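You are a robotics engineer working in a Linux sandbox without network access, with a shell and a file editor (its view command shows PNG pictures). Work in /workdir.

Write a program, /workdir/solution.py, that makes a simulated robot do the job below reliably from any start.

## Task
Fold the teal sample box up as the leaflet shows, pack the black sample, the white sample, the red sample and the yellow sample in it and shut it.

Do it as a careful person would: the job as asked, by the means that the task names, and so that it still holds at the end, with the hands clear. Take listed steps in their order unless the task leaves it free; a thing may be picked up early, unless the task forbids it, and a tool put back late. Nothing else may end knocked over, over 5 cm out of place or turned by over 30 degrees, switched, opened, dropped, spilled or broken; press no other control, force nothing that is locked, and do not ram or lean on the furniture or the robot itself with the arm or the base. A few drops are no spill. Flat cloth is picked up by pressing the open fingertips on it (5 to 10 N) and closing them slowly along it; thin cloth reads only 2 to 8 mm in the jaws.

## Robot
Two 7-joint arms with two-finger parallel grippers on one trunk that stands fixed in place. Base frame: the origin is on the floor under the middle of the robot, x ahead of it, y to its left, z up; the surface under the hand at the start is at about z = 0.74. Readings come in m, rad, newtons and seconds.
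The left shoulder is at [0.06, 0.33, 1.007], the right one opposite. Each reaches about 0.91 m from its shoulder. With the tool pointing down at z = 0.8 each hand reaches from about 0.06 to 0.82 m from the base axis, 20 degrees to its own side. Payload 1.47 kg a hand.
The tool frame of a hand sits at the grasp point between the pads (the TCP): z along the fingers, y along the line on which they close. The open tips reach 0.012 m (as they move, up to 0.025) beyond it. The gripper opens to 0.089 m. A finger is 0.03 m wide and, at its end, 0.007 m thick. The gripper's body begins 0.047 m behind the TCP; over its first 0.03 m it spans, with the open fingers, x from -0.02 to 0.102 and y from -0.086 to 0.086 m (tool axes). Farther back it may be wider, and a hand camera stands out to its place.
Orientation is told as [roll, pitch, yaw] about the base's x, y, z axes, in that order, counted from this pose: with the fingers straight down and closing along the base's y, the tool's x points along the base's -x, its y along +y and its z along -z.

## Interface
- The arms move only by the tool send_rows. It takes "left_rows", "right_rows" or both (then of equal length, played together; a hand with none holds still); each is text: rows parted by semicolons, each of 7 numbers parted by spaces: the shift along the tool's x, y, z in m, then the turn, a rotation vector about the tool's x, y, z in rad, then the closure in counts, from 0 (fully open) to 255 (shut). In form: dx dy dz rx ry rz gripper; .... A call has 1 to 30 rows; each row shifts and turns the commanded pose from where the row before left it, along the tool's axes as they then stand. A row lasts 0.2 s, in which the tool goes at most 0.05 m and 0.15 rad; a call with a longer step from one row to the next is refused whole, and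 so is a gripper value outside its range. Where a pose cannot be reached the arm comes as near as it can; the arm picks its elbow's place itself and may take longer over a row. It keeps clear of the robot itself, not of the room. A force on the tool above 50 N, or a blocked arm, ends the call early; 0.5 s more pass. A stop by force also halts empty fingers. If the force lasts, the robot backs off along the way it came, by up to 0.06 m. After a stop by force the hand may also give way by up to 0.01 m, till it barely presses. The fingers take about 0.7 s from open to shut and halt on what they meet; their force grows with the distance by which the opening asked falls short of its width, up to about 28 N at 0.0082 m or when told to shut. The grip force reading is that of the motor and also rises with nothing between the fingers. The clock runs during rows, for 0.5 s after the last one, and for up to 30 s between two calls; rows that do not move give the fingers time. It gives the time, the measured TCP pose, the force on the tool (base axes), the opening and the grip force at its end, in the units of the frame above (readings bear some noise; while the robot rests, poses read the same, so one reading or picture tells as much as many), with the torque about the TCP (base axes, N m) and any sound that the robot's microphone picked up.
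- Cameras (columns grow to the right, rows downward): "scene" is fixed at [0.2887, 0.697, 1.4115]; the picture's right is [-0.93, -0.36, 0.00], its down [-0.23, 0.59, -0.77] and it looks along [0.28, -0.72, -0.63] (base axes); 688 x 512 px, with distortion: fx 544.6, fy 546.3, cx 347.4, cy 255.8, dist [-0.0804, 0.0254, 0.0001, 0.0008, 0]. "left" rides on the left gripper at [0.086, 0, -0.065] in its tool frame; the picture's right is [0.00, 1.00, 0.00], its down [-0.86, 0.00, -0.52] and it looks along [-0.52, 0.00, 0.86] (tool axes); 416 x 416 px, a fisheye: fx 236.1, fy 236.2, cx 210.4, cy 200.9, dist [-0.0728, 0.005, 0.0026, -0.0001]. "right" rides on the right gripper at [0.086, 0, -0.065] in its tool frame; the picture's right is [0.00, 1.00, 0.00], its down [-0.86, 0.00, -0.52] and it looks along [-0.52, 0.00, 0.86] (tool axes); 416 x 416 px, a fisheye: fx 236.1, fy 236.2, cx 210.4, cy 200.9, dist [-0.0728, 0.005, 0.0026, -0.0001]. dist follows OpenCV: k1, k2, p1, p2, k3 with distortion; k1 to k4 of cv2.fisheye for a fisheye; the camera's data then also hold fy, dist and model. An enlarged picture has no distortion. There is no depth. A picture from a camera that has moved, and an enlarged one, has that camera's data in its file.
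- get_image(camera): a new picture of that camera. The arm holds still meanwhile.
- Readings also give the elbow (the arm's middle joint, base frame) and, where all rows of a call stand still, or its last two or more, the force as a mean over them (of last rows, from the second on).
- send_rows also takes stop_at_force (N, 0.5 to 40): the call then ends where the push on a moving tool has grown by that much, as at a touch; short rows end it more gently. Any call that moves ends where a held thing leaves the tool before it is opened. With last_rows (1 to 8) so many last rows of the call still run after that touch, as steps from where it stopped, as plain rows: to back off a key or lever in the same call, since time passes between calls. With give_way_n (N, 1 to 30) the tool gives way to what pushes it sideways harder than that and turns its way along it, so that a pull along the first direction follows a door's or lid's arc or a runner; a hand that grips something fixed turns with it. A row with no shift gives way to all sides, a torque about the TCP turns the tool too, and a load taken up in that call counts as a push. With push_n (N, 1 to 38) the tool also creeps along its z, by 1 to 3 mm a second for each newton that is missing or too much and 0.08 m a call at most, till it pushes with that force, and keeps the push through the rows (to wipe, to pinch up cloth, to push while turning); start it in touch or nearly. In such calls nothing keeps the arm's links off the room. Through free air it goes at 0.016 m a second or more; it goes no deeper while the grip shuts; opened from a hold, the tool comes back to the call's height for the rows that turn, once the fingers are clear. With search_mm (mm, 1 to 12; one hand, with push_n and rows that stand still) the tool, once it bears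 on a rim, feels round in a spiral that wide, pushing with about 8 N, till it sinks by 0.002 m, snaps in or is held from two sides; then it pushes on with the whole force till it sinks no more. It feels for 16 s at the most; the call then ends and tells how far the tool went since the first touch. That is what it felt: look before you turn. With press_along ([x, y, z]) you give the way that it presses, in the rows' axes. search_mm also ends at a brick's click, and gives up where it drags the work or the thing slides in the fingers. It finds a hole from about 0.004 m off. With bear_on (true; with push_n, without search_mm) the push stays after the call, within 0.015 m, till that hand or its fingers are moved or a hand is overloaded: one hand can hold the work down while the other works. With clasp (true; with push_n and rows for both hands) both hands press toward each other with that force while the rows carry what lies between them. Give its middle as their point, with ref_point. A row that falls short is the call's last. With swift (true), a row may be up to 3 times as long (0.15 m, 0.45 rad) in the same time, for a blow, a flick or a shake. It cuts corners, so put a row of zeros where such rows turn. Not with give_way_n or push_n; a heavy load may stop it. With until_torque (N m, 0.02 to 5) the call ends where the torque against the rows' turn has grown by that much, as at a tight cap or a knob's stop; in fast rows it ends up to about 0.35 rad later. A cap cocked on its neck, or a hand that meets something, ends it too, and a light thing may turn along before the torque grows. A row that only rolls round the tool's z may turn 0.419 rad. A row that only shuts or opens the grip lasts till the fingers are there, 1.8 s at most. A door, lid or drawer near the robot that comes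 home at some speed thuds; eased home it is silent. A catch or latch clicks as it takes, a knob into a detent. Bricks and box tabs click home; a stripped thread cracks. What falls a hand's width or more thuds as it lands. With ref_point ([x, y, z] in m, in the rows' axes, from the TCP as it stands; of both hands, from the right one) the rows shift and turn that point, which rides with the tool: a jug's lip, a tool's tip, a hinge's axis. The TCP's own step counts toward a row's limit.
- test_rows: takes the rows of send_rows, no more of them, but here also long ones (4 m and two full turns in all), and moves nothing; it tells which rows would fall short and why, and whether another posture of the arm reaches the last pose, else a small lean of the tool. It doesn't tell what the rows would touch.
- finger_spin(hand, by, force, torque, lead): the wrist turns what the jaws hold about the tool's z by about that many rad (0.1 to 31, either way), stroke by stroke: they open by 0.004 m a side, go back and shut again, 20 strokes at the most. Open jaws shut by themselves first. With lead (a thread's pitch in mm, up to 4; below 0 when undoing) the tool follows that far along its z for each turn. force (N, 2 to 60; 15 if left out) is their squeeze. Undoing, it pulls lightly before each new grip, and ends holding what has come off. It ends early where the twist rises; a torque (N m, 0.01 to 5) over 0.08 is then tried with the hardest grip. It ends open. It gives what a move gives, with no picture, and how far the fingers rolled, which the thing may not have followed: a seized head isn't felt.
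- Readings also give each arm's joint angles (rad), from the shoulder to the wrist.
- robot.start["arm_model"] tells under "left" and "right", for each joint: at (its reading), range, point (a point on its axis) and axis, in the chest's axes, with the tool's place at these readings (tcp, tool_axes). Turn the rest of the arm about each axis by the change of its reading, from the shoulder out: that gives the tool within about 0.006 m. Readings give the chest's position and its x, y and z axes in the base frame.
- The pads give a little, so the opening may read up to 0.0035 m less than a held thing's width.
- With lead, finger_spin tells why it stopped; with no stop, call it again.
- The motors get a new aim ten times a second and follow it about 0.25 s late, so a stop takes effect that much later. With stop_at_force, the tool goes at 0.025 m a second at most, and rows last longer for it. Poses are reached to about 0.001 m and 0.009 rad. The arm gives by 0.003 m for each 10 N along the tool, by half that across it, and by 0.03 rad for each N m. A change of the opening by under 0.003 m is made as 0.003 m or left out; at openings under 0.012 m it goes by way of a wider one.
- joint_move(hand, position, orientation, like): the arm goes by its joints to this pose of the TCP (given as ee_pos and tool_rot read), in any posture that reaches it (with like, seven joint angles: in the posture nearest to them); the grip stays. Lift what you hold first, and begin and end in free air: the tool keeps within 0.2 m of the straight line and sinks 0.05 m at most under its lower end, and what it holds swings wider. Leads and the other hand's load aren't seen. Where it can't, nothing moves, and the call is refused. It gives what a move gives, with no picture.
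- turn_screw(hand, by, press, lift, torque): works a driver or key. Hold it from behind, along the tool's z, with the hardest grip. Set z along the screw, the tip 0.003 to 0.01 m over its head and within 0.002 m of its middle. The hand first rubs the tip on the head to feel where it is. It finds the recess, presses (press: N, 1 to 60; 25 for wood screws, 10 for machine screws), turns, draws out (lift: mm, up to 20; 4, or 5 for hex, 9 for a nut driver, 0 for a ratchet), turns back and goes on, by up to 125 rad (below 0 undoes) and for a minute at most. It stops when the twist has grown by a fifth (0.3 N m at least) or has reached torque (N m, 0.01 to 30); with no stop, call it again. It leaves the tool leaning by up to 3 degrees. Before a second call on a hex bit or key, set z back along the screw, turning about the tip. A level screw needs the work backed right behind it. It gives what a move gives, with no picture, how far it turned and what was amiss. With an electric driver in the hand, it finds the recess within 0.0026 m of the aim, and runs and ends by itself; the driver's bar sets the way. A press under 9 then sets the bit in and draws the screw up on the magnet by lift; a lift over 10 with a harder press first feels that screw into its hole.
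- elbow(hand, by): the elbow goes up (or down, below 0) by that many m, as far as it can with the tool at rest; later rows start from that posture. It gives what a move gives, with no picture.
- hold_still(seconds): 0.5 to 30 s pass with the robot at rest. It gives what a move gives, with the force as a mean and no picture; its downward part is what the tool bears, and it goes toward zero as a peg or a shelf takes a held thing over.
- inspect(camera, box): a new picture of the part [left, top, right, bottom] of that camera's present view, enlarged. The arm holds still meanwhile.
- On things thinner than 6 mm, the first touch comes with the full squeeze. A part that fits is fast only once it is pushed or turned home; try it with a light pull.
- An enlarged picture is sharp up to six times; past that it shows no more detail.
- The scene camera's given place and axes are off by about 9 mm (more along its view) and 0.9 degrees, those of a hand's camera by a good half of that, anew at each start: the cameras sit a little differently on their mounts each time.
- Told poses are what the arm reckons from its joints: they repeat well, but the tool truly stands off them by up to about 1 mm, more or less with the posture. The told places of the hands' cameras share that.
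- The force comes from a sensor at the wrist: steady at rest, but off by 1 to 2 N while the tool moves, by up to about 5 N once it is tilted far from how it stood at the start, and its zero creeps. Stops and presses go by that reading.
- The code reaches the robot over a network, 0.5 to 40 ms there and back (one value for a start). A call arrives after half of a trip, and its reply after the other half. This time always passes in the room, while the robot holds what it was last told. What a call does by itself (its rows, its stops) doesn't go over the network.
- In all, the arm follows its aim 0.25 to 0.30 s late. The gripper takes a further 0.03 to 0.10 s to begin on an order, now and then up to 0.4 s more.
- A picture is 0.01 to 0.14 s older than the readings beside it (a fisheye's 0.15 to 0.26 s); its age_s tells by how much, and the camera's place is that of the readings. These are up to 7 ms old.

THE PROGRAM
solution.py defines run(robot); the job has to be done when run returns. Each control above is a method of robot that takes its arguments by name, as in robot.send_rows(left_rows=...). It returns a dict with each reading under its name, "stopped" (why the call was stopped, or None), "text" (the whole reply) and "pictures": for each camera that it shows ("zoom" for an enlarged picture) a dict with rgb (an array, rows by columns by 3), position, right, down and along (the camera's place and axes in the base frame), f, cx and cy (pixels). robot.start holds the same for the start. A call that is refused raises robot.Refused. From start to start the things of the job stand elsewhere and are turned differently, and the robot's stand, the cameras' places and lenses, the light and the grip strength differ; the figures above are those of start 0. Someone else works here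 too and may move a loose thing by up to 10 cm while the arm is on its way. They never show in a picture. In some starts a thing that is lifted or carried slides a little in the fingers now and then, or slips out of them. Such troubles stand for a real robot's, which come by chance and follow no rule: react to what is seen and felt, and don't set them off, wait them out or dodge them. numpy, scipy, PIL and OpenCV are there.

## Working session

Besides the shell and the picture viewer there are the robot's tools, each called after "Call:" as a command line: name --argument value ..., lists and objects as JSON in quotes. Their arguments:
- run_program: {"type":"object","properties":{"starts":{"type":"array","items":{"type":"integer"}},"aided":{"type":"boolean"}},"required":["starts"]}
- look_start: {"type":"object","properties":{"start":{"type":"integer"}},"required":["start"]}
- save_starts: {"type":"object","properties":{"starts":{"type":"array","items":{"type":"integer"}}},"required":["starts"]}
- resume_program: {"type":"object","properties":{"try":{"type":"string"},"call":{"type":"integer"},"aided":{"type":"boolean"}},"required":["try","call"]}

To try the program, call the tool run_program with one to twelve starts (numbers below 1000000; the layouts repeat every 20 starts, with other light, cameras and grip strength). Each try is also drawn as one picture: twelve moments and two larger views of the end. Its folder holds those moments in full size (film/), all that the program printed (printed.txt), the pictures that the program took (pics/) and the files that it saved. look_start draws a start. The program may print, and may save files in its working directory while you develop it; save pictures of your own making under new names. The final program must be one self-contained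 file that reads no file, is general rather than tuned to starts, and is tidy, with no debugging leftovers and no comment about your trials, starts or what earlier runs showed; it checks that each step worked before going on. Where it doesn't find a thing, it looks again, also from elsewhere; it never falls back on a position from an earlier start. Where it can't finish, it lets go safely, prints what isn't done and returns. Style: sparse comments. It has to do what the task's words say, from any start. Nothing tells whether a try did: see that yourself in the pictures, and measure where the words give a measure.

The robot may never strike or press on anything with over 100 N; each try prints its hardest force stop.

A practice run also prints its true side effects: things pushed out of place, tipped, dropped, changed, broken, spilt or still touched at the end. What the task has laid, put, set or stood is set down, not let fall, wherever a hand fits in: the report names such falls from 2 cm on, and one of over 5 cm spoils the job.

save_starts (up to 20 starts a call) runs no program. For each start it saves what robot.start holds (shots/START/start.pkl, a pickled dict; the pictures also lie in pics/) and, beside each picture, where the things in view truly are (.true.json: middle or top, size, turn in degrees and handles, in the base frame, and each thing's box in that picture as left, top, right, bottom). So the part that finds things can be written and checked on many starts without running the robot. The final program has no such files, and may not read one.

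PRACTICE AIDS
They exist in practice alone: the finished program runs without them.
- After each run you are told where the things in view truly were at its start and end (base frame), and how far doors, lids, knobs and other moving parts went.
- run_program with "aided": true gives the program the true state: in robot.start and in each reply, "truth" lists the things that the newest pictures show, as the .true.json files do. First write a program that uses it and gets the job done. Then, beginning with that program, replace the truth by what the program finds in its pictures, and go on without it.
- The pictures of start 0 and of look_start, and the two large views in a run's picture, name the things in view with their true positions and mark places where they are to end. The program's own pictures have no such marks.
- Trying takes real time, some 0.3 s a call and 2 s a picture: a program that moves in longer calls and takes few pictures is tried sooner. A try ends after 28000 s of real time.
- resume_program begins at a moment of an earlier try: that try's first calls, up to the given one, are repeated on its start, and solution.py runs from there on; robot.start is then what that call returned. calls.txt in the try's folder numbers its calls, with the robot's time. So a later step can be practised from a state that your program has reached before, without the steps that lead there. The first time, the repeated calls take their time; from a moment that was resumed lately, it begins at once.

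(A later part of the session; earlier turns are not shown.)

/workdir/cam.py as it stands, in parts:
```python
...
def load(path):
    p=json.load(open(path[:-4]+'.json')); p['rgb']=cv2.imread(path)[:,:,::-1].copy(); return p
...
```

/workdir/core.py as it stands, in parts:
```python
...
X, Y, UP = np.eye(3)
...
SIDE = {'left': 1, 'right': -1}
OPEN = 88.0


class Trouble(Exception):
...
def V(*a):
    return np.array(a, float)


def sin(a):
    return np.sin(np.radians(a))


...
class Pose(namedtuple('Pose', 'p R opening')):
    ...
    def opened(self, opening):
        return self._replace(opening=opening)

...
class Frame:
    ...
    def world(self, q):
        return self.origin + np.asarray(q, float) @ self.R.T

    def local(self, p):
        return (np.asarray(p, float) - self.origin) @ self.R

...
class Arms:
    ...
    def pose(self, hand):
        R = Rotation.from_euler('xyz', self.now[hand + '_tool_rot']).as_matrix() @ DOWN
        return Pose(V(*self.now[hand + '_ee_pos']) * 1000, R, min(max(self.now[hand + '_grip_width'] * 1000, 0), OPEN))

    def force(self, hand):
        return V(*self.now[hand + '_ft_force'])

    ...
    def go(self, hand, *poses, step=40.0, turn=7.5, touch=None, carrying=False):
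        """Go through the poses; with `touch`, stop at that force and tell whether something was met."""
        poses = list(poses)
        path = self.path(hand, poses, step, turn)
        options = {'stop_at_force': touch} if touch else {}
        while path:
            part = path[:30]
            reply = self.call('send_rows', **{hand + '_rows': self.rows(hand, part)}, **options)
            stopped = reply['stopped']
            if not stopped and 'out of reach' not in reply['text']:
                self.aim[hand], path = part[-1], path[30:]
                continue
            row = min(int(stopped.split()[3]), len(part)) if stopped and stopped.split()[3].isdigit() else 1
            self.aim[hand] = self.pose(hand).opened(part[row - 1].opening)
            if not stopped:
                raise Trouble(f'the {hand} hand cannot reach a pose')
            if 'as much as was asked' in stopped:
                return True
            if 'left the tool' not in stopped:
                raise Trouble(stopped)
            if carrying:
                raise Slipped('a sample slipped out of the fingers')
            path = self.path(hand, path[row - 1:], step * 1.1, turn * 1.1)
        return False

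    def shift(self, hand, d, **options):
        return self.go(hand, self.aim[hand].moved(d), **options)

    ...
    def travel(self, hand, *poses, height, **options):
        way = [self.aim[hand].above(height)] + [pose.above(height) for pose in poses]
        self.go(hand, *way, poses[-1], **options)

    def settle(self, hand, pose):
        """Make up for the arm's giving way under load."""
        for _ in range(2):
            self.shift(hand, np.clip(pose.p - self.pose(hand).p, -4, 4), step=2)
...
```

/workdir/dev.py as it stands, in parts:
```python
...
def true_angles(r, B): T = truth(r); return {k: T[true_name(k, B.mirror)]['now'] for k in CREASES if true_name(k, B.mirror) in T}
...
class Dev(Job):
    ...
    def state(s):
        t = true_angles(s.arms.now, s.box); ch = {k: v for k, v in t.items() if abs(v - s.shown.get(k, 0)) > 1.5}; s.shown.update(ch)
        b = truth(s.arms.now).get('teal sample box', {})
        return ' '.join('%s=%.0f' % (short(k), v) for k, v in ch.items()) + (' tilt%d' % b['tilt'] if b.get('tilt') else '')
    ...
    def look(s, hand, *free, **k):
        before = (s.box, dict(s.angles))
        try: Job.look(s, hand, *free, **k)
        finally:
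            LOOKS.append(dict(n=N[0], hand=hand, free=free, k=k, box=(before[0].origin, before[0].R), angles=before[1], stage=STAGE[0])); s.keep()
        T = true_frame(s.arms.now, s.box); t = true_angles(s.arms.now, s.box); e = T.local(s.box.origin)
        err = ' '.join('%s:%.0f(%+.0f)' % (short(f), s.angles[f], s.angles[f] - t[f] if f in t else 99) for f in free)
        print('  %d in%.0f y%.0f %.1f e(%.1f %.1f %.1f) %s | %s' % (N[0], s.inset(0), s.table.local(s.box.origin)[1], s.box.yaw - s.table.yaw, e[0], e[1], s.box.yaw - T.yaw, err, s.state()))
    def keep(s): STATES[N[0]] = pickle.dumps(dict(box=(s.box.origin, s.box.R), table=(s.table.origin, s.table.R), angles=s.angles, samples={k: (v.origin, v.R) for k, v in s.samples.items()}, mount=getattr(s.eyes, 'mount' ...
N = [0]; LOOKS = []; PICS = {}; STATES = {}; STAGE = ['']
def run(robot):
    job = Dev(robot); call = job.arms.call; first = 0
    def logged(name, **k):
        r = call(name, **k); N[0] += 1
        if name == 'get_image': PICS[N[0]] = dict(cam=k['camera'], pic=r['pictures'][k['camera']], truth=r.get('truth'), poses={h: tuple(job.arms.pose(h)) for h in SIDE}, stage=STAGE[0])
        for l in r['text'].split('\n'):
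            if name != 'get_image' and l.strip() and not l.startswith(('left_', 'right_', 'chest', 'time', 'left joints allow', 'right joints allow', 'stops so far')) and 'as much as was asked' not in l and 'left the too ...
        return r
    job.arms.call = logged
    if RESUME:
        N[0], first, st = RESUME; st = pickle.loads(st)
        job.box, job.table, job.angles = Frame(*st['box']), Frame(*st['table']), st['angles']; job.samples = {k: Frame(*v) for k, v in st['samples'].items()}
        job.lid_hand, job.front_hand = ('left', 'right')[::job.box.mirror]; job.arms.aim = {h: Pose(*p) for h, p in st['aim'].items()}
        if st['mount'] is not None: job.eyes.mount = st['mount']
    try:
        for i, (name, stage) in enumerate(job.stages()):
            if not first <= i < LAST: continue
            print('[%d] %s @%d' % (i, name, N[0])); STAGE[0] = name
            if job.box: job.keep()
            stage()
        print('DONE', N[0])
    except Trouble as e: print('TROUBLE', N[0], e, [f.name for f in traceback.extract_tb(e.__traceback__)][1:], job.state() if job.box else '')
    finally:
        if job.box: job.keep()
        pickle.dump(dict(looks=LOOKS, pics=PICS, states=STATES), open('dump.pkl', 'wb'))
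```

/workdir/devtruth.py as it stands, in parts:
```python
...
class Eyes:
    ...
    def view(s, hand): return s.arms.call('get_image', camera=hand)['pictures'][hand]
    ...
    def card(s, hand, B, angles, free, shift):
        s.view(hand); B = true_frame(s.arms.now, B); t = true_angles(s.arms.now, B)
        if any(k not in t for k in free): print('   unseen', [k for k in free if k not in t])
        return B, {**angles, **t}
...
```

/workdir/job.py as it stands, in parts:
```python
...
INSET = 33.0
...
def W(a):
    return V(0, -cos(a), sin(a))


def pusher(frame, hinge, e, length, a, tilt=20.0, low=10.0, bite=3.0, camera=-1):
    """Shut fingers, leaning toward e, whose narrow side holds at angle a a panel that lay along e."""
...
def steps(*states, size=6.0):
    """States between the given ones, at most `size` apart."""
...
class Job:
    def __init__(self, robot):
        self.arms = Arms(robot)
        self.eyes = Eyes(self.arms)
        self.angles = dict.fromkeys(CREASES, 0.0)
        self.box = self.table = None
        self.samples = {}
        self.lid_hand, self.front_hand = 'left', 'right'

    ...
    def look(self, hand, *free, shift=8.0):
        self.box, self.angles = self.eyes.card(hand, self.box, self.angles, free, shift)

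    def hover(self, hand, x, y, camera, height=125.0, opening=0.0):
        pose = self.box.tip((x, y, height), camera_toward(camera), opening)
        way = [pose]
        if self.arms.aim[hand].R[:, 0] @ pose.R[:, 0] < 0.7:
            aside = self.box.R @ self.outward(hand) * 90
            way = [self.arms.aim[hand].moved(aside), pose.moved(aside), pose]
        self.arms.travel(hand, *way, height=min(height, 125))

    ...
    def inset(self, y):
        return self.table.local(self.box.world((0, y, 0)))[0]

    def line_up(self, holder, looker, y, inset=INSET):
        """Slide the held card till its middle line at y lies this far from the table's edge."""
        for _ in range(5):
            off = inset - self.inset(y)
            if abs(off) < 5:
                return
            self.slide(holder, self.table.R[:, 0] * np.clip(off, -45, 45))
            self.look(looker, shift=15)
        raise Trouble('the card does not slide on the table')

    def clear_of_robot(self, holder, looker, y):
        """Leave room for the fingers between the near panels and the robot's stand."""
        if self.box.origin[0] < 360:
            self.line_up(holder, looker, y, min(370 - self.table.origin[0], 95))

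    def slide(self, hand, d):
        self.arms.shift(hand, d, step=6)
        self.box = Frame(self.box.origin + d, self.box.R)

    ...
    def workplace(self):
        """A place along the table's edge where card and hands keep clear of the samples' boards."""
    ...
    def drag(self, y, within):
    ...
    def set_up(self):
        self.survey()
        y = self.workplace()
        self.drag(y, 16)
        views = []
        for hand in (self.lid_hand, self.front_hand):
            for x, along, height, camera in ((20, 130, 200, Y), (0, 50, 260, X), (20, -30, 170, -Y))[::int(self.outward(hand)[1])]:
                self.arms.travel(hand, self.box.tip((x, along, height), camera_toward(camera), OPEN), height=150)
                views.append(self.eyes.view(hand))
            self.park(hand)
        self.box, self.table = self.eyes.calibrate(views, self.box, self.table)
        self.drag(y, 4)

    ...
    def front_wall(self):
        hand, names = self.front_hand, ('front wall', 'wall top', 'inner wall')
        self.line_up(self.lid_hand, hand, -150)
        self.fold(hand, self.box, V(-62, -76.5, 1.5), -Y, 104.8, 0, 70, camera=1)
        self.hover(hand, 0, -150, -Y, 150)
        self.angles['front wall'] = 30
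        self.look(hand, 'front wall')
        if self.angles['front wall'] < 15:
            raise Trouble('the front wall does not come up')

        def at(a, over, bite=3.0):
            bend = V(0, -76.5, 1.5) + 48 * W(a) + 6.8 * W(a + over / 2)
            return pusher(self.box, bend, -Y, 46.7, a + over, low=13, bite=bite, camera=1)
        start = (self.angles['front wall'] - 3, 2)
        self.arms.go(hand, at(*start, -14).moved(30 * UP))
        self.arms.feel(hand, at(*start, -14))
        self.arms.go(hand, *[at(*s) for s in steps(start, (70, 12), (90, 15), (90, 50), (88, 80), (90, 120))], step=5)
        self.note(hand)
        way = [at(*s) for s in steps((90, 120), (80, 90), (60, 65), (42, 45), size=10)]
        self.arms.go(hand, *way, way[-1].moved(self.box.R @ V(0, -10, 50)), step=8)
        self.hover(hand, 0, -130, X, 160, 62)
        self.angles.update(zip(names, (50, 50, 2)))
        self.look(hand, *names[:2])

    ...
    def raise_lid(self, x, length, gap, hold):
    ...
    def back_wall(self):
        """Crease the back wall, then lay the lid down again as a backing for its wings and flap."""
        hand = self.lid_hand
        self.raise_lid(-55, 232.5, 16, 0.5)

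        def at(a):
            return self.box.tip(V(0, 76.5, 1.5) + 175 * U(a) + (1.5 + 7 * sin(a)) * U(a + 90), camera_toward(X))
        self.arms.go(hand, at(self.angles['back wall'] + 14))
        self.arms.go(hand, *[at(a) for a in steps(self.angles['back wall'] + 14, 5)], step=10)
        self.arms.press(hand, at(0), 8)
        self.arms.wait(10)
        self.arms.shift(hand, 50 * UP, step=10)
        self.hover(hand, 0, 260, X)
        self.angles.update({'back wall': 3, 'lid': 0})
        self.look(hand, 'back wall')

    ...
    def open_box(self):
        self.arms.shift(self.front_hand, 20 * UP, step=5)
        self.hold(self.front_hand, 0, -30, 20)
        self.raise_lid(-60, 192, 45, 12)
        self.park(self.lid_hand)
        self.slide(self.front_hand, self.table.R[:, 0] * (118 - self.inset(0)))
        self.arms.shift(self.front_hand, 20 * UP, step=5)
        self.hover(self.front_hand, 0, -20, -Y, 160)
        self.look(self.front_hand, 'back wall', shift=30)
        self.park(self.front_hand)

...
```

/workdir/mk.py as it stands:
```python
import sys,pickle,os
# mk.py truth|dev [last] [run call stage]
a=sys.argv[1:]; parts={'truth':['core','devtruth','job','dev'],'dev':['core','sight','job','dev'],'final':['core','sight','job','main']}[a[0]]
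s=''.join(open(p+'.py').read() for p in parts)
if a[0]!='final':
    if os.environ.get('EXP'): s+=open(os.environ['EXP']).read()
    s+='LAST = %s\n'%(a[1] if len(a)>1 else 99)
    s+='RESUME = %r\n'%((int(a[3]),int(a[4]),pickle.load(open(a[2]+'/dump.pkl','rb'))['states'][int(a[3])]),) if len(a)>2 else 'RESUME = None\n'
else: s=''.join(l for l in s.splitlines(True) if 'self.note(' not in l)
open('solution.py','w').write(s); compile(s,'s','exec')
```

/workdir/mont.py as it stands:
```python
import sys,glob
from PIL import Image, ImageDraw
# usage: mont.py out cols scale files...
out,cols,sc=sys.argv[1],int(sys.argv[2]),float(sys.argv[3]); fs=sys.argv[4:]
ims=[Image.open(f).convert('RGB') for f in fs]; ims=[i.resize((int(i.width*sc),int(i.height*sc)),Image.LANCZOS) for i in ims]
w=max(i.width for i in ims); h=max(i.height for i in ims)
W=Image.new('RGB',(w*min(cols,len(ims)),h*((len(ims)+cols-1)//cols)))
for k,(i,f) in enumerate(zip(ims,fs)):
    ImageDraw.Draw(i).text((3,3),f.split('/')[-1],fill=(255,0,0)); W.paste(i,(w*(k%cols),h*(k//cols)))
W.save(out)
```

```bash
cd /workdir && cat runs/024_start7/printed.txt runs/025_start7/printed.txt | cut -c1-150 | head -60; cat e13.py | head -50; grep -n "def roll_pose" -A16 prim.py
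```

```text
rest 52,51,2 90,90,88,87 (-0.2 0.7 -0.2) w40.8/40.0 [0. 0.]
2
(55, 58) 57,52,2 90,90,88,88 (0.3 -0.3 0.3) w62.4/62.0 [0. 0.]
(75, 70) 80,62,2 90,90,89,89 (0.6 -0.9 0.6) w62.4/62.0 [0. 0.]
(90, 85) 90,82,5 90,90,90,90 (0.6 -1.4 1.7) w62.4/62.0 [0. 0.]
(90, 105) 90,96,7 90,90,90,90 (-0.7 -1.1 5.5) w60.7/58.9 [0. 0.]
(90, 120) 90,98,18 90,90,90,90 (1.1 0.9 4.5) w48.0/46.8 [0. 0.]
(90, 135) 90,98,33 90,90,90,90 (-0.1 0.7 4.5) w37.6/36.8 [0. 0.]
(90, 150) 90,98,50 90,90,90,90 (0.7 3.0 3.1) w29.3/27.8 [0. 0.]
(90, 162) 90,98,59 90,90,90,90 (0.3 4.8 3.8) w22.8/20.7 [0. 0.]
(90, 172) 89,97,61 90,90,90,90 (-0.1 6.5 6.3) w22.1/14.7 [ 0. -0.]
(90, 180) 89,96,63 90,90,90,90 (-1.6 8.0 9.0) w21.6/9.8 [ 0. -0.]
LS=90 RS=90 LFE=90 RFE=90 LBE=-25 RBE=-30 FW=89 WT=96 IW=64 BW=0 box [0.44, -0.062, 0.741] -2.0 tilt 0 21.6 18.7 17
LS=90 RS=90 LFE=88 RFE=87 LBE=-25 RBE=-30 FW=52 WT=57 IW=34 BW=0 box [0.44, -0.062, 0.741] -2.0 tilt 0 19
start 90,98,50 90,90,90,90 (0.2 3.5 2.7) w29.3/29.3 2.0 0
(90, 156) 90,98,55 90,90,90,90 (-0.2 3.7 1.0) w25.6/24.2 1.6 0
(90, 162) 90,97,60 90,90,90,90 (0.6 4.4 -0.5) w22.3/20.7 2.4 0
(90, 168) 89,97,62 90,90,90,90 (1.3 5.9 -0.5) w21.6/17.1 7.6 0
(90, 174) 89,96,63 90,90,90,90 (0.5 7.0 -2.8) w21.1/13.5 15.0 1
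(90, 180) 89,94,66 90,90,90,90 (0.1 9.1 -4.1) w20.8/9.8 18.9 1
shut 89,94,67 90,90,90,90 (0.0 8.3 -3.8) w20.8/0.0 18.8 1
up 89,90,72 90,90,90,90 (0.7 7.0 -3.9) w19.9/0.0 16.8 1
up 89,86,77 90,90,90,90 (0.1 7.3 -4.9) w18.7/0.0 15.4 2
up 89,83,82 90,90,90,90 (0.2 7.3 -4.7) w18.0/0.0 13.0 3
down 89,82,85 90,90,90,90 (-0.5 5.1 -3.5) w17.3/0.0 19.9 2
down 89,81,85 90,90,90,90 (-0.3 5.0 -3.2) w17.3/0.0 19.5 1
down 89,81,86 90,90,90,90 (-0.6 3.6 -1.8) w17.3/0.0 20.4 1
open 87,80,66 90,90,90,89 (0.2 0.5 0.9) w40.4/40.0 1.2 0
LS=90 RS=90 LFE=88 RFE=87 LBE=-25 RBE=-30 FW=52 WT=57 IW=47 BW=0 box [0.439, -0.064, 0.741] -2.0 tilt 0 15
def run(robot):
    g = Rig(robot); B = true_frame(robot.start); L_, F_ = B.lid, B.front
    Q = rz(180); x = 0; z = 0
    def rep(s, z): print(s, A(g.last, 'FW', 'WT', 'IW'), A(g.last, 'LS', 'RS', 'LFE', 'RFE'), FF(g, F_, z), 'w%.1f/%.1f' % (g.width(F_), g.cmd[F_][2]), np.round(true_frame(g.last, B).o[:2] - B.o[:2]))
    g.go({F_: [push_pose(B, *q, Q, x) for q in ((90, 120), (85, 105), (80, 90), (70, 75), (60, 65), (50, 55), (42, 45))]}, step=6)
    g.go({F_: g.shifted(F_, V(0, -10, 50))}); rep('rest', z); print(g.n)
    s0 = (45, 52)
    g.go({F_: [moved(roll_pose(B, *s0, Q, x), V(0, -20, 40)), moved(roll_pose(B, *s0, Q, x), V(0, -20, 0))]}, step=20); z = g.force(F_)
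    for s in ((55, 58), (75, 70), (90, 85), (90, 105), (90, 120), (90, 135), (90, 150), (90, 162), (90, 172), (90, 180)):
        r = g.go({F_: [roll_pose(B, *q, Q, x) for q in np.linspace(s0, s, 5)[1:]]}, step=4); s0 = s; rep(s, z)
        if s[1] in (70, 120, 162): g.call('get_image', camera='right')
    p, R, w = g.cmd[F_]
    r = g.go({F_: [(p, R, 0)]}); print(angles(r), g.width(F_), g.last[F_ + '_grasp_force'], g.n)
    r = g.go({F_: [(p, R, 40)] * 3}); r = g.go({F_: g.shifted(F_, 80 * UP)}, step=10); print(angles(r), g.n)
    g.call('get_image', camera='right')
46:def roll_pose(B, a, phi, Q, x=0):
47-    D = lambda d: -cos(d) * Y + sin(d) * UP
48-    th = a + phi; t = np.interp(th, (195, 262), (40, 0)); across = cos(t) * Y + sin(t) * UP
49-    bend = V(x, -76.5, 1.5) + 48 * D(a) + 6.8 * D(a + min(phi, 90))
50-    c = bend + 35 * D(th) + 1.5 * D(th - 90) - across * np.interp(th, (125, 155), (7, 0))
51-    w = (c[1] + 78) / cos(t) + np.interp(th, (180, 215), (6, 0)) if th > 180 else 62
52-    return B.tip(c, lean(-Y, t) @ Q, min(w, 62), Y)
53-
54-def push_pose(B, a, phi, Q, x=0, bite=3, t=20, low=12, w=40):
55-    D = lambda d: -cos(d) * Y + sin(d) * UP
56-    bend = V(x, -76.5, 1.5) + 48 * D(a) + 6.8 * D(a + phi / 2)
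57-    return B.tip(push_point(bend, -Y, 46.7, a + phi, t, low, bite), lean(-Y, t) @ Q, w, -Y)
58-
59-def settle(g, h, pose, n=2):
60-    for _ in range(n): g.go({h: g.shifted(h, np.clip(pose[0] - g.pose(h)[0], -5, 5))}, step=2)
61-
62-def overfold(g, B, h, hinge, e, L, a0, top, Q, keys, t=20, hold=15):
```

```bash
cd /workdir && ls runs/038_start16/pics | tail -4 | tr '\n' ' '; ls runs/038_start16/film | tr '\n' ' '
```

```text
192_right.json 192_right.png 200_right.json 200_right.png 00_111s.png 01_125s.png 02_143s.png 03_161s.png 04_184s.png 05_214s.png 06_227s.png 07_258s.png 08_289s.png 09_324s.png 10_360s.png 11_381s.png 
```

```bash
cd /workdir && python3 - <<'E'
s=open('job.py').read()
s=s.replace('''            bend = V(0, -76.5, 1.5) + 48 * W(a) + 6.8 * W(a + over / 2)
            return pusher(self.box, bend, -Y, 46.7, a + over, low=13, bite=bite, camera=1)
''','''            angle = a + over
            bend = V(0, -76.5, 1.5) + 48 * W(a) + 6.8 * W(a + min(over * over / 90, 96)) + 24 * sin(max(angle - 160, 0)) * W(angle - 90)
            return pusher(self.box, bend, -Y, np.interp(angle, (140, 165), (46.7, 66)), angle, low=13, bite=bite, camera=1)
''')
s=s.replace("(90, 50), (88, 80), (90, 120))], step=5)","(90, 50), (89, 80), (90, 104))], step=5)").replace("steps((90, 120), (80, 90), (60, 65), (42, 45), size=10)","steps((90, 104), (80, 85), (60, 65), (42, 45), size=8)")
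open('job.py','w').write(s)
s=open('devtruth.py').read()
s=s.replace("""        if any(k not in t for k in free): print""","""        for cam in ('scene', 'left' if hand == 'right' else 'right'):
            if any(k not in t for k in free): s.view(cam); t = {**true_angles(s.arms.now, B), **t}
        if any(k not in t for k in free): print""")
open('devtruth.py','w').write(s)
s=open('dev.py').read()
s=s.replace("before = (s.box, dict(s.angles))","before = (s.box, dict(s.angles)); n0 = N[0] + 1").replace("dict(n=N[0], hand","dict(n=n0, hand")
open('dev.py','w').write(s)
E
python3 mk.py truth 99 runs/038_start16 146 3
```

```text
(no output)
```

Call:
resume_program --try "runs/038_start16" --call 146 --aided true

```text
start 16: the program ran to its end; ended at 493 s after 96 calls; force stops 0; side effects: sample box is still touched; sample box lid is still touched; picture: runs/039_start16/film.png
truly, at the start (base frame, m): teal sample box middle [0.457, 0.032, 0.741], turned 14.0 degrees; black sample middle [0.399, 0.427, 0.761], turned -94.0 degrees; teal sample box inside top [0.456, 0.033, 0.743], turned 14.0 degrees; white sample middle [0.495, 0.421, 0.761], turned -94.0 degrees; red sample middle [0.667, -0.288, 0.761], turned 105.0 degrees; yellow sample middle [0.574, -0.314, 0.761], turned 105.0 degrees; teal sample box lid middle [0.409, 0.222, 0.741], turned to 0.0 degrees (shut 90.0, open 0.0); teal sample box back wall middle [0.432, 0.129, 0.741], turned to -0.0 degrees (shut 90.0, open 0.0); teal sample box right lid wing middle [0.506, 0.249, 0.741], turned to 0.0 degrees (shut 90.0, open 0.0); teal sample box left lid wing middle [0.311, 0.201, 0.741], turned to 0.0 degrees (shut 90.0, open 0.0); teal sample box lid flap middle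 [0.387, 0.31, 0.741], turned to 0.0 degrees (shut 90.0, open 0.0); teal sample box right back ear middle [0.54, 0.155, 0.741], turned to 0.0 degrees (shut 90.0, open 0.0); teal sample box left back ear middle [0.325, 0.102, 0.741], turned to 0.0 degrees (shut 90.0, open 0.0); teal sample box right side middle [0.564, 0.058, 0.741], turned to 0.0 degrees (shut 90.0, open 0.0); teal sample box left side middle [0.349, 0.005, 0.741], turned to 0.0 degrees (shut 90.0, open 0.0); parts board middle [0.447, 0.424, 0.746], turned -94.0 degrees
truly, at the end (base frame, m): teal sample box middle [0.32, -0.062, 0.741], turned -1.0 degrees; black sample middle [0.399, 0.427, 0.761], turned -94.0 degrees; teal sample box inside top [0.32, -0.061, 0.743], turned -1.0 degrees; white sample middle [0.495, 0.421, 0.761], turned -94.0 degrees; red sample middle [0.667, -0.288, 0.761], turned 105.0 degrees; yellow sample middle [0.574, -0.314, 0.761], turned 105.0 degrees; teal sample box inner wall middle [0.319, -0.132, 0.766], turned to 91.6 degrees (shut 90.0, open 0.0); teal sample box front wall middle [0.319, -0.139, 0.766], turned to 89.4 degrees (shut 90.0, open 0.0); teal sample box wall top middle [0.319, -0.136, 0.79], turned to 87.6 degrees (shut 90.0, open 0.0); teal sample box lid flap middle [0.325, 0.225, 0.744], turned to 1.4 degrees (shut 90.0, open 0.0); teal sample box lid middle [0.323, 0.134, 0.742], turned to 0.6 degrees (shut 90.0, open 0.0); teal sample box right front ear middle [0.376, -0.137, 0.766], turned to 89.6 degrees (shut 90.0, open 0.0); teal sample box left side middle [0.234, -0.061, 0.766], turned to 91.5 degrees (shut 90.0, open 0.0); teal sample box right side middle [0.407, -0.064, 0.766], turned to 90.0 degrees (shut 90.0, open 0.0); teal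 sample box right lid wing middle [0.424, 0.136, 0.742], turned to 0.0 degrees (shut 90.0, open 0.0); teal sample box left lid wing middle [0.223, 0.139, 0.742], turned to 0.0 degrees (shut 90.0, open 0.0)
truly, parts that move: teal sample box lid turns from 90 (shut) to 0 (open) degrees: 0 at the start, -0.1 to 18.5 on the way, 0.6 at the end; teal sample box back wall turns from 90 (shut) to 0 (open) degrees: -0 at the start, -0 to 90.5 on the way, 41 at the end; teal sample box right lid wing turns from 90 (shut) to 0 (open) degrees: 0 at the start, 0 to 0 on the way, 0 at the end; teal sample box left lid wing turns from 90 (shut) to 0 (open) degrees: 0 at the start, 0 to 0 on the way, 0 at the end; teal sample box lid flap turns from 90 (shut) to 0 (open) degrees: 0 at the start, 0 to 2.3 on the way, 1.4 at the end; teal sample box right back ear turns from 90 (shut) to 0 (open) degrees: 0 at the start, -59.1 to 159.8 on the way, 88.1 at the end; teal sample box left back ear turns from 90 (shut) to 0 (open) degrees: 0 at the start, -27.9 to 157.8 on the way, 87.9 at the end; teal sample box right side turns from 90 (shut) to 0 (open) degrees: 0 at the start, 0 to 154.7 on the way, 90 at the end
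[3] the front wall @146
  148 in47 y-64 0.0 e(0.0 0.0 0.0)  | NS=85 NFE=87 NBE=-13 FS=88 FFE=86 FBE=-32
  150 in34 y-65 0.0 e(0.0 0.0 0.0)  | 
  *154 FW=62 WT=8 IW=7 F[ 0 -1  0] w0.0
  159 in31 y-64 -0.7 e(-0.0 -0.1 -0.0) FW:28(+0) | FW=28 WT=1 IW=1
  *163 NS=90 NFE=94 FS=90 FFE=94 FW=91 WT=91 IW=12 F[ 0 -1  4] w0.0
   unseen ['wall top']
  168 in31 y-64 -0.7 e(0.0 0.0 0.0) FW:39(+0) WT:50(+99) | NS=88 NFE=87 FFE=86 FW=39 IW=1
[4] rolling the inner wall in @168
  *172 NS=90 NFE=90 FFE=90 FW=89 IW=16 F[-2  1  5] w47.6
  *173 IW=52 F[0 1 5] w33.6
  *177 NS=88 IW=97 F[-4  1 12] w15.6
  *178 IW=109 F[-2 -2 13] w10.4
  183 in30 y-65 -0.3 e(0.0 0.0 0.0)  | WT=80 IW=100
  NOTE[187] heard: click, click
  194 in30 y-65 -0.3 e(0.0 0.0 0.0) FW:89(+0) | WT=88 IW=92
[5] the back ears @194
  205 in31 y-65 -0.4 e(0.0 0.0 0.0) NBE:-13(+0) FBE:-32(+0) | 
  *210 NS=92 NBE=158 F[-1  1 -1] w20.8
  213 in33 y-64 -0.7 e(0.0 0.0 0.0) NBE:87(+0) NS:92(+0) | NBE=87
  *218 FBE=160 F[-1  0  0] w21.6
  221 in33 y-64 -1.1 e(0.0 0.0 0.0) FBE:88(+0) FS:90(+0) | FBE=88
[6] the back wall @221
  224 in33 y-64 -1.1 e(0.0 0.0 0.0) BW:0(+0) | 
  226 in33 y-63 -1.1 e(0.0 0.0 0.0)  | 
  228 in28 y-63 -1.1 e(0.0 0.0 0.0)  | 
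  *234 NBE=90 BW=90 L=18 F=2 F[0 0 2] w0.0
  237 in26 y-62 -1.1 e(0.0 0.0 0.0) BW:41(+0) | NBE=88 BW=41
TROUBLE 242 the left hand found nothing to press on ['back_wall', 'press'] L=1
```

```bash
cd /workdir && tail -7 runs/039_start16/calls.txt | cut -c1-330; ls runs/039_start16/film; python3 mont.py v/m.png 2 1.0 $(ls runs/039_start16/film/*.png | tail -2)
```

```text
236 483.2 s send_rows
237 483.2 s get_image
238 484.4 s send_rows
239 488.7 s send_rows
240 489.5 s send_rows
241 490.5 s hold_still
242 493.4 s send_rows
00_111s.png
01_125s.png
02_152s.png
03_170s.png
04_198s.png
05_243s.png
06_273s.png
07_315s.png
08_341s.png
09_379s.png
10_448s.png
11_493s.png
```

View /workdir/runs/039_start16/film.png

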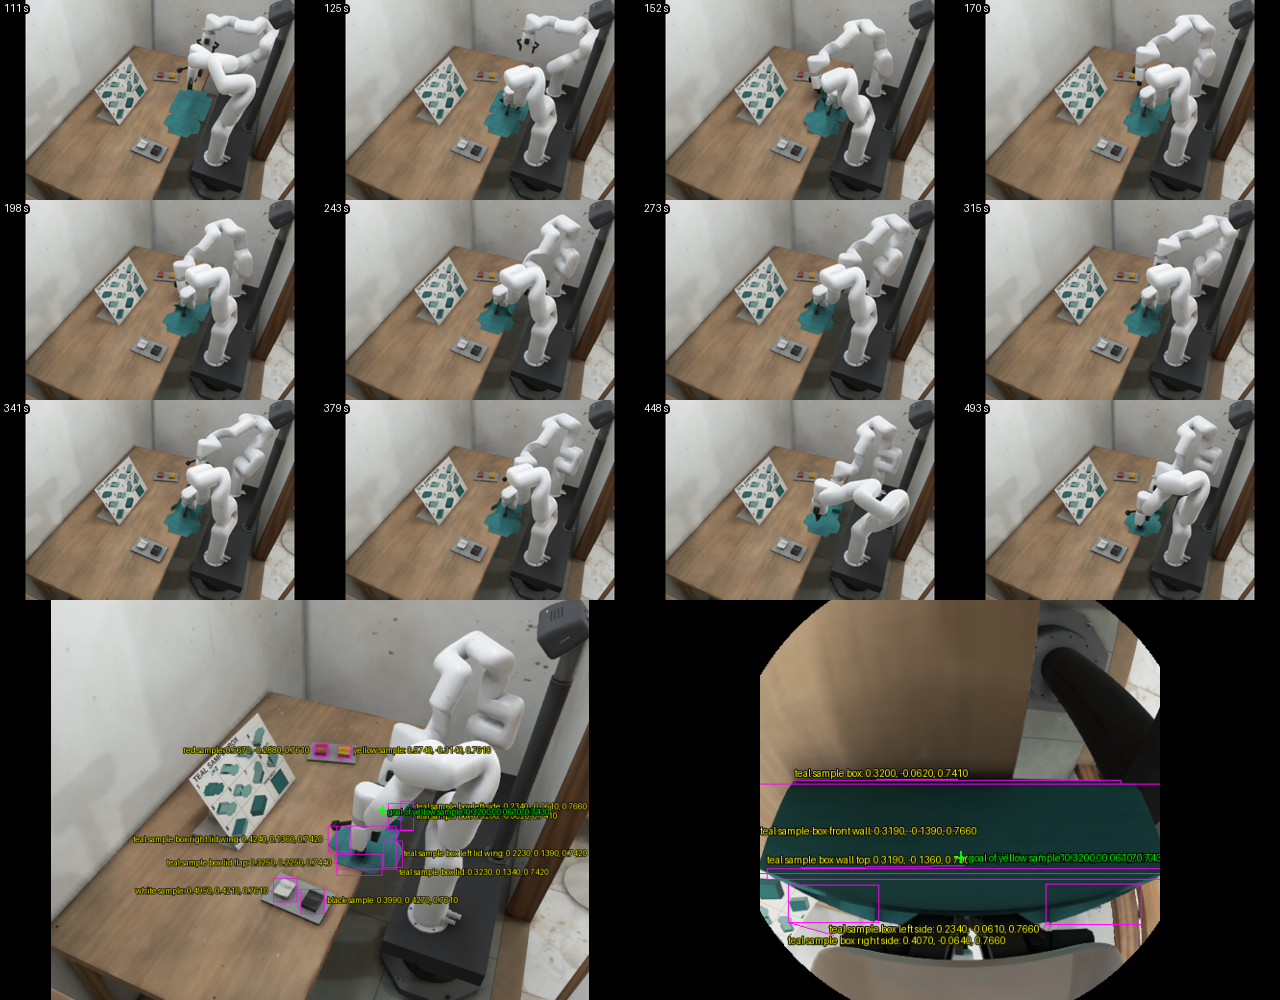

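```bash
cd /workdir && cat > x2.py <<'E'
def back_wall(s):
    a=s.arms; h='left'
    def p(t): print(t, np.round(s.box.local(a.pose(h).p),1), np.round(s.box.local(a.aim[h].p),1), np.round(a.force(h),1), a.now['left_tool_rot'], s.state())
    p('now'); print(a.now['text'][:900])
    a.aim[h]=s.keptaim if hasattr(s,'keptaim') else a.aim[h]
    for i in range(4): a.shift(h,-1.5*UP); p('down')
    raise Trouble('end')
Dev.back_wall=back_wall
E
EXP=x2.py python3 mk.py truth 99 runs/039_start16 242 6
```

```text
(no output)
```

Call:
resume_program --try "runs/039_start16" --call 242 --aided true

```text
start 16: the program ran to its end; ended at 496 s after 4 calls; force stops 0; side effects: sample box is still touched; sample box lid is still touched; picture: runs/040_start16/film.png
truly, at the start (base frame, m): teal sample box middle [0.457, 0.032, 0.741], turned 14.0 degrees; black sample middle [0.399, 0.427, 0.761], turned -94.0 degrees; teal sample box inside top [0.456, 0.033, 0.743], turned 14.0 degrees; white sample middle [0.495, 0.421, 0.761], turned -94.0 degrees; red sample middle [0.667, -0.288, 0.761], turned 105.0 degrees; yellow sample middle [0.574, -0.314, 0.761], turned 105.0 degrees; teal sample box lid middle [0.409, 0.222, 0.741], turned to 0.0 degrees (shut 90.0, open 0.0); teal sample box back wall middle [0.432, 0.129, 0.741], turned to -0.0 degrees (shut 90.0, open 0.0); teal sample box right lid wing middle [0.506, 0.249, 0.741], turned to 0.0 degrees (shut 90.0, open 0.0); teal sample box left lid wing middle [0.311, 0.201, 0.741], turned to 0.0 degrees (shut 90.0, open 0.0); teal sample box lid flap middle [0.387, 0.31, 0.741], turned to 0.0 degrees (shut 90.0, open 0.0); teal sample box right back ear middle [0.54, 0.155, 0.741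], turned to 0.0 degrees (shut 90.0, open 0.0); teal sample box left back ear middle [0.325, 0.102, 0.741], turned to 0.0 degrees (shut 90.0, open 0.0); teal sample box right side middle [0.564, 0.058, 0.741], turned to 0.0 degrees (shut 90.0, open 0.0); teal sample box left side middle [0.349, 0.005, 0.741], turned to 0.0 degrees (shut 90.0, open 0.0); parts board middle [0.447, 0.424, 0.746], turned -94.0 degrees
truly, at the end (base frame, m): teal sample box middle [0.32, -0.062, 0.741], turned -1.0 degrees; black sample middle [0.399, 0.427, 0.761], turned -94.0 degrees; teal sample box inside top [0.32, -0.061, 0.743], turned -1.0 degrees; white sample middle [0.495, 0.421, 0.761], turned -94.0 degrees; red sample middle [0.667, -0.288, 0.761], turned 105.0 degrees; yellow sample middle [0.574, -0.314, 0.761], turned 105.0 degrees; teal sample box front wall middle [0.319, -0.139, 0.766], turned to 89.4 degrees (shut 90.0, open 0.0); teal sample box wall top middle [0.319, -0.136, 0.79], turned to 87.6 degrees (shut 90.0, open 0.0); teal sample box lid flap middle [0.325, 0.225, 0.742], turned to 1.4 degrees (shut 90.0, open 0.0); teal sample box lid middle [0.323, 0.134, 0.741], turned to -0.0 degrees (shut 90.0, open 0.0); teal sample box left front ear middle [0.262, -0.135, 0.765], turned to 89.6 degrees (shut 90.0, open 0.0); teal sample box right front ear middle [0.376, -0.137, 0.766], turned to 89.6 degrees (shut 90.0, open 0.0); teal sample box left side middle [0.234, -0.061, 0.766], turned to 91.5 degrees (shut 90.0, open 0.0); teal sample box right side middle [0.407, -0.064, 0.766], turned to 90.0 degrees (shut 90.0, open 0.0); teal sample box right lid wing middle [0.424, 0.136, 0.742], turned to 0.0 degrees (shut 90.0, open 0.0); teal sample box left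 lid wing middle [0.223, 0.139, 0.741], turned to 0.0 degrees (shut 90.0, open 0.0)
truly, parts that move: teal sample box lid turns from 90 (shut) to 0 (open) degrees: 0 at the start, 0 to 5.1 on the way, -0 at the end; teal sample box back wall turns from 90 (shut) to 0 (open) degrees: -0 at the start, -0 to 90.5 on the way, 41 at the end; teal sample box right lid wing turns from 90 (shut) to 0 (open) degrees: 0 at the start, 0 to 0 on the way, 0 at the end; teal sample box left lid wing turns from 90 (shut) to 0 (open) degrees: 0 at the start, 0 to 0 on the way, 0 at the end; teal sample box lid flap turns from 90 (shut) to 0 (open) degrees: 0 at the start, 0 to 2.3 on the way, 1.4 at the end; teal sample box right back ear turns from 90 (shut) to 0 (open) degrees: 0 at the start, -31.9 to 159.8 on the way, 88.1 at the end; teal sample box left back ear turns from 90 (shut) to 0 (open) degrees: 0 at the start, -13.1 to 157.8 on the way, 87.9 at the end; teal sample box right side turns from 90 (shut) to 0 (open) degrees: 0 at the start, 0 to 90 on the way, 90 at the end
[6] the back wall @242
now [  3.7 247.2  29. ] [  0.  251.5  21.2] [-0.1 -0.2 -0.1] [0.014, 0.012, 3.124] NS=92 NFE=90 FS=90 FFE=90 FW=89 WT=88 IW=92
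time: 493.4
left_ee_pos: [0.3288, 0.1847, 0.769]
left_tool_rot: [0.014, 0.012, 3.124]
left_ft_force: [-0.1, -0.2, -0.1]
left_torque: [0.01, -0.01, -0.02]
left_grip_width: 0.0
left_grasp_force: 22.2
left_joint angles: [-0.258, -0.124, 0.812, 2.845, 0.262, 0.375, 0.288]
left_elbow: [0.069, 0.293, 1.3019]
right_ee_pos: [0.318, -0.0994, 0.7702]
right_tool_rot: [-0.012, -0.354, 1.569]
right_ft_force: [2.7, -0.4, 16.5]
right_torque: [-0.2, -0.07, -0.04]
right_grip_width: 0.0
right_grasp_force: 22.1
right_joint angles: [1.342, -0.002, -0.599, 2.768, 1.129, 0.276, 1.236]
right_elbow: [0.099, -0.295, 1.3001]
left joints allow a turn about the tool's z of: [3.491, -3.316]
chest position: [-0.0003, -0.0002, 1.0071]
chest axes: [[1.0, 0.0, 0.0001], [0.0, 1.0, 0.0], [-0.0001, 0.0, 1.0]]
down [  3.1 248.   27.4] [  0.  251.5  19.7] [-1.2  1.6  2.5] [0.012, 0.011, 3.124] 
down [  3.1 248.   27.2] [  0.  251.5  18.2] [-2.3  1.1  6.1] [0.012, 0.011, 3.122] 
down [  3.2 248.   27.1] [  0.  251.5  16.7] [-3.8  2.1 10.4] [0.012, 0.009, 3.122] 
down [  3.2 248.   27. ] [  0.  251.5  15.2] [-5.3  3.3 14.4] [0.012, 0.009, 3.122] 
TROUBLE 246 end ['back_wall']
```

```bash
cd /workdir && python3 - <<'E'
import pickle,numpy as np
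for r in ('038','039'):
    d=pickle.load(open(f'runs/{r}_start16/dump.pkl','rb'))
    for n,p in d['pics'].items():
        if n in d['states']:
            st=pickle.loads(d['states'][n])
            print(r,n,*[(h[0],np.round(p['poses'][h][0]-st['aim'][h][0],1).tolist()) for h in ('left','right')])
E
```

```text
038 79 ('l', [1.3, -1.5, 11.1]) ('r', [-1.6, 0.6, 2.1])
038 90 ('l', [0.6, -3.3, 10.8]) ('r', [-0.1, 0.7, 0.6])
038 102 ('l', [0.3, -0.6, 7.9]) ('r', [-0.3, 0.7, 0.9])
038 111 ('l', [0.9, -2.2, 7.9]) ('r', [-0.9, 1.5, 0.3])
038 113 ('l', [-3.4, -3.7, 7.9]) ('r', [-0.8, 0.5, 0.7])
038 115 ('l', [-3.2, -3.9, 7.9]) ('r', [-0.7, 0.5, 0.7])
038 118 ('l', [-1.6, -4.1, 7.7]) ('r', [-0.7, 0.3, 0.6])
038 128 ('l', [3.7, -3.0, 8.1]) ('r', [-1.0, -0.7, 1.1])
038 130 ('l', [3.7, -3.0, 8.1]) ('r', [-0.5, 0.7, 0.9])
038 138 ('l', [3.6, -2.9, 8.1]) ('r', [-0.6, 0.4, 0.3])
038 146 ('l', [3.4, -2.8, 8.1]) ('r', [-0.8, 0.3, 0.4])
038 148 ('l', [6.6, -2.1, 7.9]) ('r', [-0.4, 0.6, 0.4])
038 150 ('l', [7.0, -1.9, 8.2]) ('r', [-0.4, 0.6, 0.4])
038 157 ('l', [4.5, -1.5, 8.0]) ('r', [0.2, 0.7, 0.8])
038 164 ('l', [3.7, -2.3, 7.9]) ('r', [-0.3, 0.6, 0.6])
039 148 ('l', [6.7, -2.2, 7.9]) ('r', [-0.5, 0.4, 0.5])
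039 150 ('l', [6.3, -2.3, 8.0]) ('r', [-0.5, 0.4, 0.5])
039 159 ('l', [4.1, -1.7, 7.9]) ('r', [0.5, 0.9, 0.3])
039 168 ('l', [3.3, -1.9, 8.0]) ('r', [-0.7, -0.2, 0.6])
039 183 ('l', [3.0, -2.3, 7.8]) ('r', [-1.4, -0.5, 1.3])
039 194 ('l', [2.8, -2.2, 8.3]) ('r', [0.1, 0.3, -0.0])
039 205 ('l', [1.3, -1.9, 7.9]) ('r', [0.1, 0.1, 5.3])
039 213 ('l', [2.2, -1.4, 8.1]) ('r', [1.8, 0.4, 5.5])
039 221 ('l', [2.1, -1.3, 7.8]) ('r', [2.0, 0.8, 5.5])
039 224 ('l', [1.0, -0.9, 6.8]) ('r', [2.2, 0.9, 5.3])
039 226 ('l', [1.5, -0.5, 6.9]) ('r', [6.8, 1.0, 5.3])
039 228 ('l', [1.5, -0.5, 6.9]) ('r', [6.0, 1.9, 5.6])
039 237 ('l', [0.1, -1.0, 8.6]) ('r', [4.9, 2.5, 5.5])
```

```bash
cd /workdir && python3 - <<'E'
s=open('core.py').read()
s=s.replace('''            self.aim[hand] = self.pose(hand).opened(part[row - 1].opening)
            if not stopped:
                raise Trouble(f'the {hand} hand cannot reach a pose')
''','''            self.aim[hand] = self.pose(hand).opened(part[row - 1].opening)
            if not stopped:
                raise Trouble(f'the {hand} hand cannot reach a pose')
            self.restore(OTHER[hand])
''')
s=s.replace('''    def shift(self, hand, d, **options):''','''    def restore(self, hand):
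        """A stop sets both hands' aims to where they stand; bring back the push of one that was holding."""
        wanted = self.aim[hand]
        self.aim[hand] = self.pose(hand).opened(wanted.opening)
        if np.linalg.norm(wanted.p - self.aim[hand].p) > 2.5:
            self.go(hand, wanted, step=2)

    def shift(self, hand, d, **options):''')
s=s.replace('''        self.go(hand, *way, poses[-1], **options)
''','''        self.go(hand, *way, poses[-1], **options)
        if np.linalg.norm(self.pose(hand).p - self.aim[hand].p) > 4:
            self.aim[hand] = self.pose(hand).opened(poses[-1].opening)
            self.go(hand, poses[-1], **options)
''')
s=s.replace("OPEN = 88.0\n","OTHER = {'left': 'right', 'right': 'left'}\nOPEN = 88.0\n")
open('core.py','w').write(s)
E
python3 mk.py truth 99 runs/039_start16 168 4
```

```text
(no output)
```

Call:
resume_program --try "runs/039_start16" --call 168 --aided true

```text
start 16: the program ran to its end; ended at 614 s after 134 calls; force stops 0; side effects: sample box lid is still touched; picture: runs/041_start16/film.png
truly, at the start (base frame, m): teal sample box middle [0.457, 0.032, 0.741], turned 14.0 degrees; black sample middle [0.399, 0.427, 0.761], turned -94.0 degrees; teal sample box inside top [0.456, 0.033, 0.743], turned 14.0 degrees; white sample middle [0.495, 0.421, 0.761], turned -94.0 degrees; red sample middle [0.667, -0.288, 0.761], turned 105.0 degrees; yellow sample middle [0.574, -0.314, 0.761], turned 105.0 degrees; teal sample box lid middle [0.409, 0.222, 0.741], turned to 0.0 degrees (shut 90.0, open 0.0); teal sample box back wall middle [0.432, 0.129, 0.741], turned to -0.0 degrees (shut 90.0, open 0.0); teal sample box right lid wing middle [0.506, 0.249, 0.741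], turned to 0.0 degrees (shut 90.0, open 0.0); teal sample box left lid wing middle [0.311, 0.201, 0.741], turned to 0.0 degrees (shut 90.0, open 0.0); teal sample box lid flap middle [0.387, 0.31, 0.741], turned to 0.0 degrees (shut 90.0, open 0.0); teal sample box right back ear middle [0.54, 0.155, 0.741], turned to 0.0 degrees (shut 90.0, open 0.0); teal sample box left back ear middle [0.325, 0.102, 0.741], turned to 0.0 degrees (shut 90.0, open 0.0); teal sample box right side middle [0.564, 0.058, 0.741], turned to 0.0 degrees (shut 90.0, open 0.0); teal sample box left side middle [0.349, 0.005, 0.741], turned to 0.0 degrees (shut 90.0, open 0.0); parts board middle [0.447, 0.424, 0.746], turned -94.0 degrees
truly, at the end (base frame, m): teal sample box middle [0.373, -0.055, 0.748], turned 2.0 degrees; black sample middle [0.399, 0.427, 0.761], turned -94.0 degrees; white sample middle [0.495, 0.421, 0.761], turned -94.0 degrees; red sample middle [0.667, -0.288, 0.761], turned 105.0 degrees; yellow sample middle [0.574, -0.314, 0.761], turned 105.0 degrees; teal sample box back wall middle [0.37, 0.045, 0.742], turned to 4.4 degrees (shut 90.0, open 0.0); teal sample box lid middle [0.367, 0.141, 0.741], turned to 0.3 degrees (shut 90.0, open 0.0); teal sample box right lid wing middle [0.447, 0.146, 0.76], turned to 95.0 degrees (shut 90.0, open 0.0); teal sample box right back ear middle [0.43, 0.024, 0.766], turned to 85.2 degrees (shut 90.0, open 0.0); teal sample box left lid wing middle [0.267, 0.14, 0.741], turned to 0.0 degrees (shut 90.0, open 0.0); teal sample box left back ear middle [0.311, 0.02, 0.766], turned to 85.6 degrees (shut 90.0, open 0.0); teal sample box lid flap middle [0.364, 0.232, 0.742], turned to 1.3 degrees (shut 90.0, open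 0.0); teal sample box right side middle [0.46, -0.05, 0.772], turned to 90.0 degrees (shut 90.0, open 0.0); teal sample box left side middle [0.286, -0.056, 0.772], turned to 89.2 degrees (shut 90.0, open 0.0); teal sample box inner wall middle [0.376, -0.123, 0.778], turned to 90.4 degrees (shut 90.0, open 0.0); teal sample box wall top middle [0.376, -0.124, 0.802], turned to 88.8 degrees (shut 90.0, open 0.0)
truly, parts that move: teal sample box lid turns from 90 (shut) to 0 (open) degrees: 0 at the start, 0 to 19.2 on the way, 0.3 at the end; teal sample box back wall turns from 90 (shut) to 0 (open) degrees: -0 at the start, -0 to 90.5 on the way, 4.4 at the end; teal sample box right lid wing turns from 90 (shut) to 0 (open) degrees: 0 at the start, 0 to 158.6 on the way, 95 at the end; teal sample box left lid wing turns from 90 (shut) to 0 (open) degrees: 0 at the start, 0 to 0 on the way, 0 at the end; teal sample box lid flap turns from 90 (shut) to 0 (open) degrees: 0 at the start, 0 to 2.4 on the way, 1.3 at the end; teal sample box right back ear turns from 90 (shut) to 0 (open) degrees: 0 at the start, -31.9 to 155.2 on the way, 85.2 at the end; teal sample box left back ear turns from 90 (shut) to 0 (open) degrees: 0 at the start, -13.1 to 155.9 on the way, 85.6 at the end; teal sample box right side turns from 90 (shut) to 0 (open) degrees: 0 at the start, 0 to 90 on the way, 90 at the end
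[4] rolling the inner wall in @168
  *172 NS=90 NFE=90 NBE=-13 FS=90 FFE=90 FBE=-32 FW=89 WT=98 IW=16 F[-1  0  4] w47.2
  *175 IW=53 F[-1  1  3] w33.2
  *179 NS=88 WT=73 IW=98 F[-5  0 15] w14.8
  *180 WT=71 IW=109 F[-6 -5 18] w9.2
  185 in30 y-65 -0.7 e(0.0 0.0 0.0)  | WT=79 IW=100
  NOTE[189] heard: click, click
  198 in30 y-65 -0.7 e(0.0 0.0 0.0) FW:89(+0) | WT=89 IW=90
[5] the back ears @198
  209 in29 y-64 -0.7 e(0.0 0.0 0.0) NBE:-13(+0) FBE:-32(+0) | 
  *214 NBE=156 F[0 0 0] w20.8
  217 in29 y-63 -0.7 e(0.0 0.0 0.0) NBE:86(+0) NS:89(+0) | NBE=86
  *222 FBE=155 F[ 1  1 -1] w21.2
  225 in30 y-63 -0.7 e(0.0 0.0 0.0) FBE:85(+0) FS:90(+0) | FBE=85
[6] the back wall @225
  228 in30 y-63 -0.7 e(0.0 0.0 0.0) BW:0(+0) | 
  *233 FBE=90 BW=90 L=19 F=2 F[0 1 0] w0.0
  236 in30 y-62 -0.7 e(0.0 0.0 0.0) BW:40(+0) | FBE=86 BW=40
   unseen ['back wall']
  249 in31 y-62 -0.7 e(0.0 0.0 0.0) BW:3(+99) | 
[7] the wings @249
  264 in30 y-62 -1.1 e(0.0 0.0 0.0) FW:0(+0) | BW=3 L=1 tilt4
  *265  tilt8 F[-7 -7 31] w88.0
  *268 FW=70 tilt9 F[ 4  1 -2] w0.0
  272 in33 y-61 0.0 e(0.0 0.0 0.0) FW:33(+0) | FW=33 tilt4
  285 in33 y-61 0.4 e(0.0 0.0 0.0) FW:33(+0) |  tilt6
  *291 FW=159 tilt5 F[ 0 -1  3] w0.0
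  294 in39 y-59 2.9 e(0.0 0.0 0.0) FW:95(+0) | FW=95 tilt5
  296 in64 y-56 2.2 e(0.0 0.0 0.0)  | BW=4 tilt5
  298 in78 y-55 1.8 e(0.0 0.0 0.0)  |  tilt5
  301 in78 y-55 1.8 e(0.0 0.0 0.0) NW:0(+0) |  tilt5
  NOTE[302] left hand out of reach, approached as far as the arm can: row 3 (row 3: the arm would meet the robot's body; short by 0.016 m and 0.052 rad)
TROUBLE 302 the left hand cannot reach a pose ['wings', 'stand_up', 'fold', 'go']  tilt5
```

```bash
cd /workdir && python3 - <<'E'
s=open('job.py').read()
a=s.index("    def line_up("); b=s.index("    def clear_of_robot")
s=s[:a]+'''    def line_up(self, holder, looker, y, inset=INSET, along=None):
        """Slide the held card till its middle line at y lies this far from the table's edge, and the base at `along`."""
        for _ in range(6):
            off = V(inset - self.inset(y), 0 if along is None else along - self.table.local(self.box.origin)[1], 0)
            if abs(off[0]) < 5 and abs(off[1]) < 15:
                return
            self.slide(holder, self.table.R @ off * min(1, 50 / np.linalg.norm(off)))
            self.look(looker, shift=15)
        raise Trouble('the card does not slide on the table')

'''+s[b:]
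s=s.replace('''        self.raise_lid(-55, 232.5, 16, 0.5)
''','''        self.hover(hand, 0, 200, -Y)
        self.line_up(self.front_hand, hand, 280, along=self.station - 70)
        self.raise_lid(-55, 232.5, 16, 0.5)
''')
s=s.replace("        y = self.workplace()\n        self.drag(y, 16)","        self.station = self.workplace()\n        self.drag(self.station, 16)").replace("self.drag(y, 4)","self.drag(self.station, 4)")
s=s.replace("        self.box = self.table = None\n","        self.box = self.table = None\n        self.station = -60.0\n")
s=s.replace('''        self.slide(self.front_hand, self.table.R[:, 0] * (118 - self.inset(0)))
''','''        self.slide(self.front_hand, self.table.world((122, self.station, 0)) - self.box.origin)
''')
open('job.py','w').write(s)
s=open('dev.py').read()
s=s.replace("angles=s.angles, samples","station=s.station, angles=s.angles, samples").replace("        job.lid_hand, job.front_hand =","        job.station = st.get('station', -60.0); job.lid_hand, job.front_hand =")
open('dev.py','w').write(s)
E
python3 mk.py truth 99 runs/041_start16 225 6
```

```text
(no output)
```

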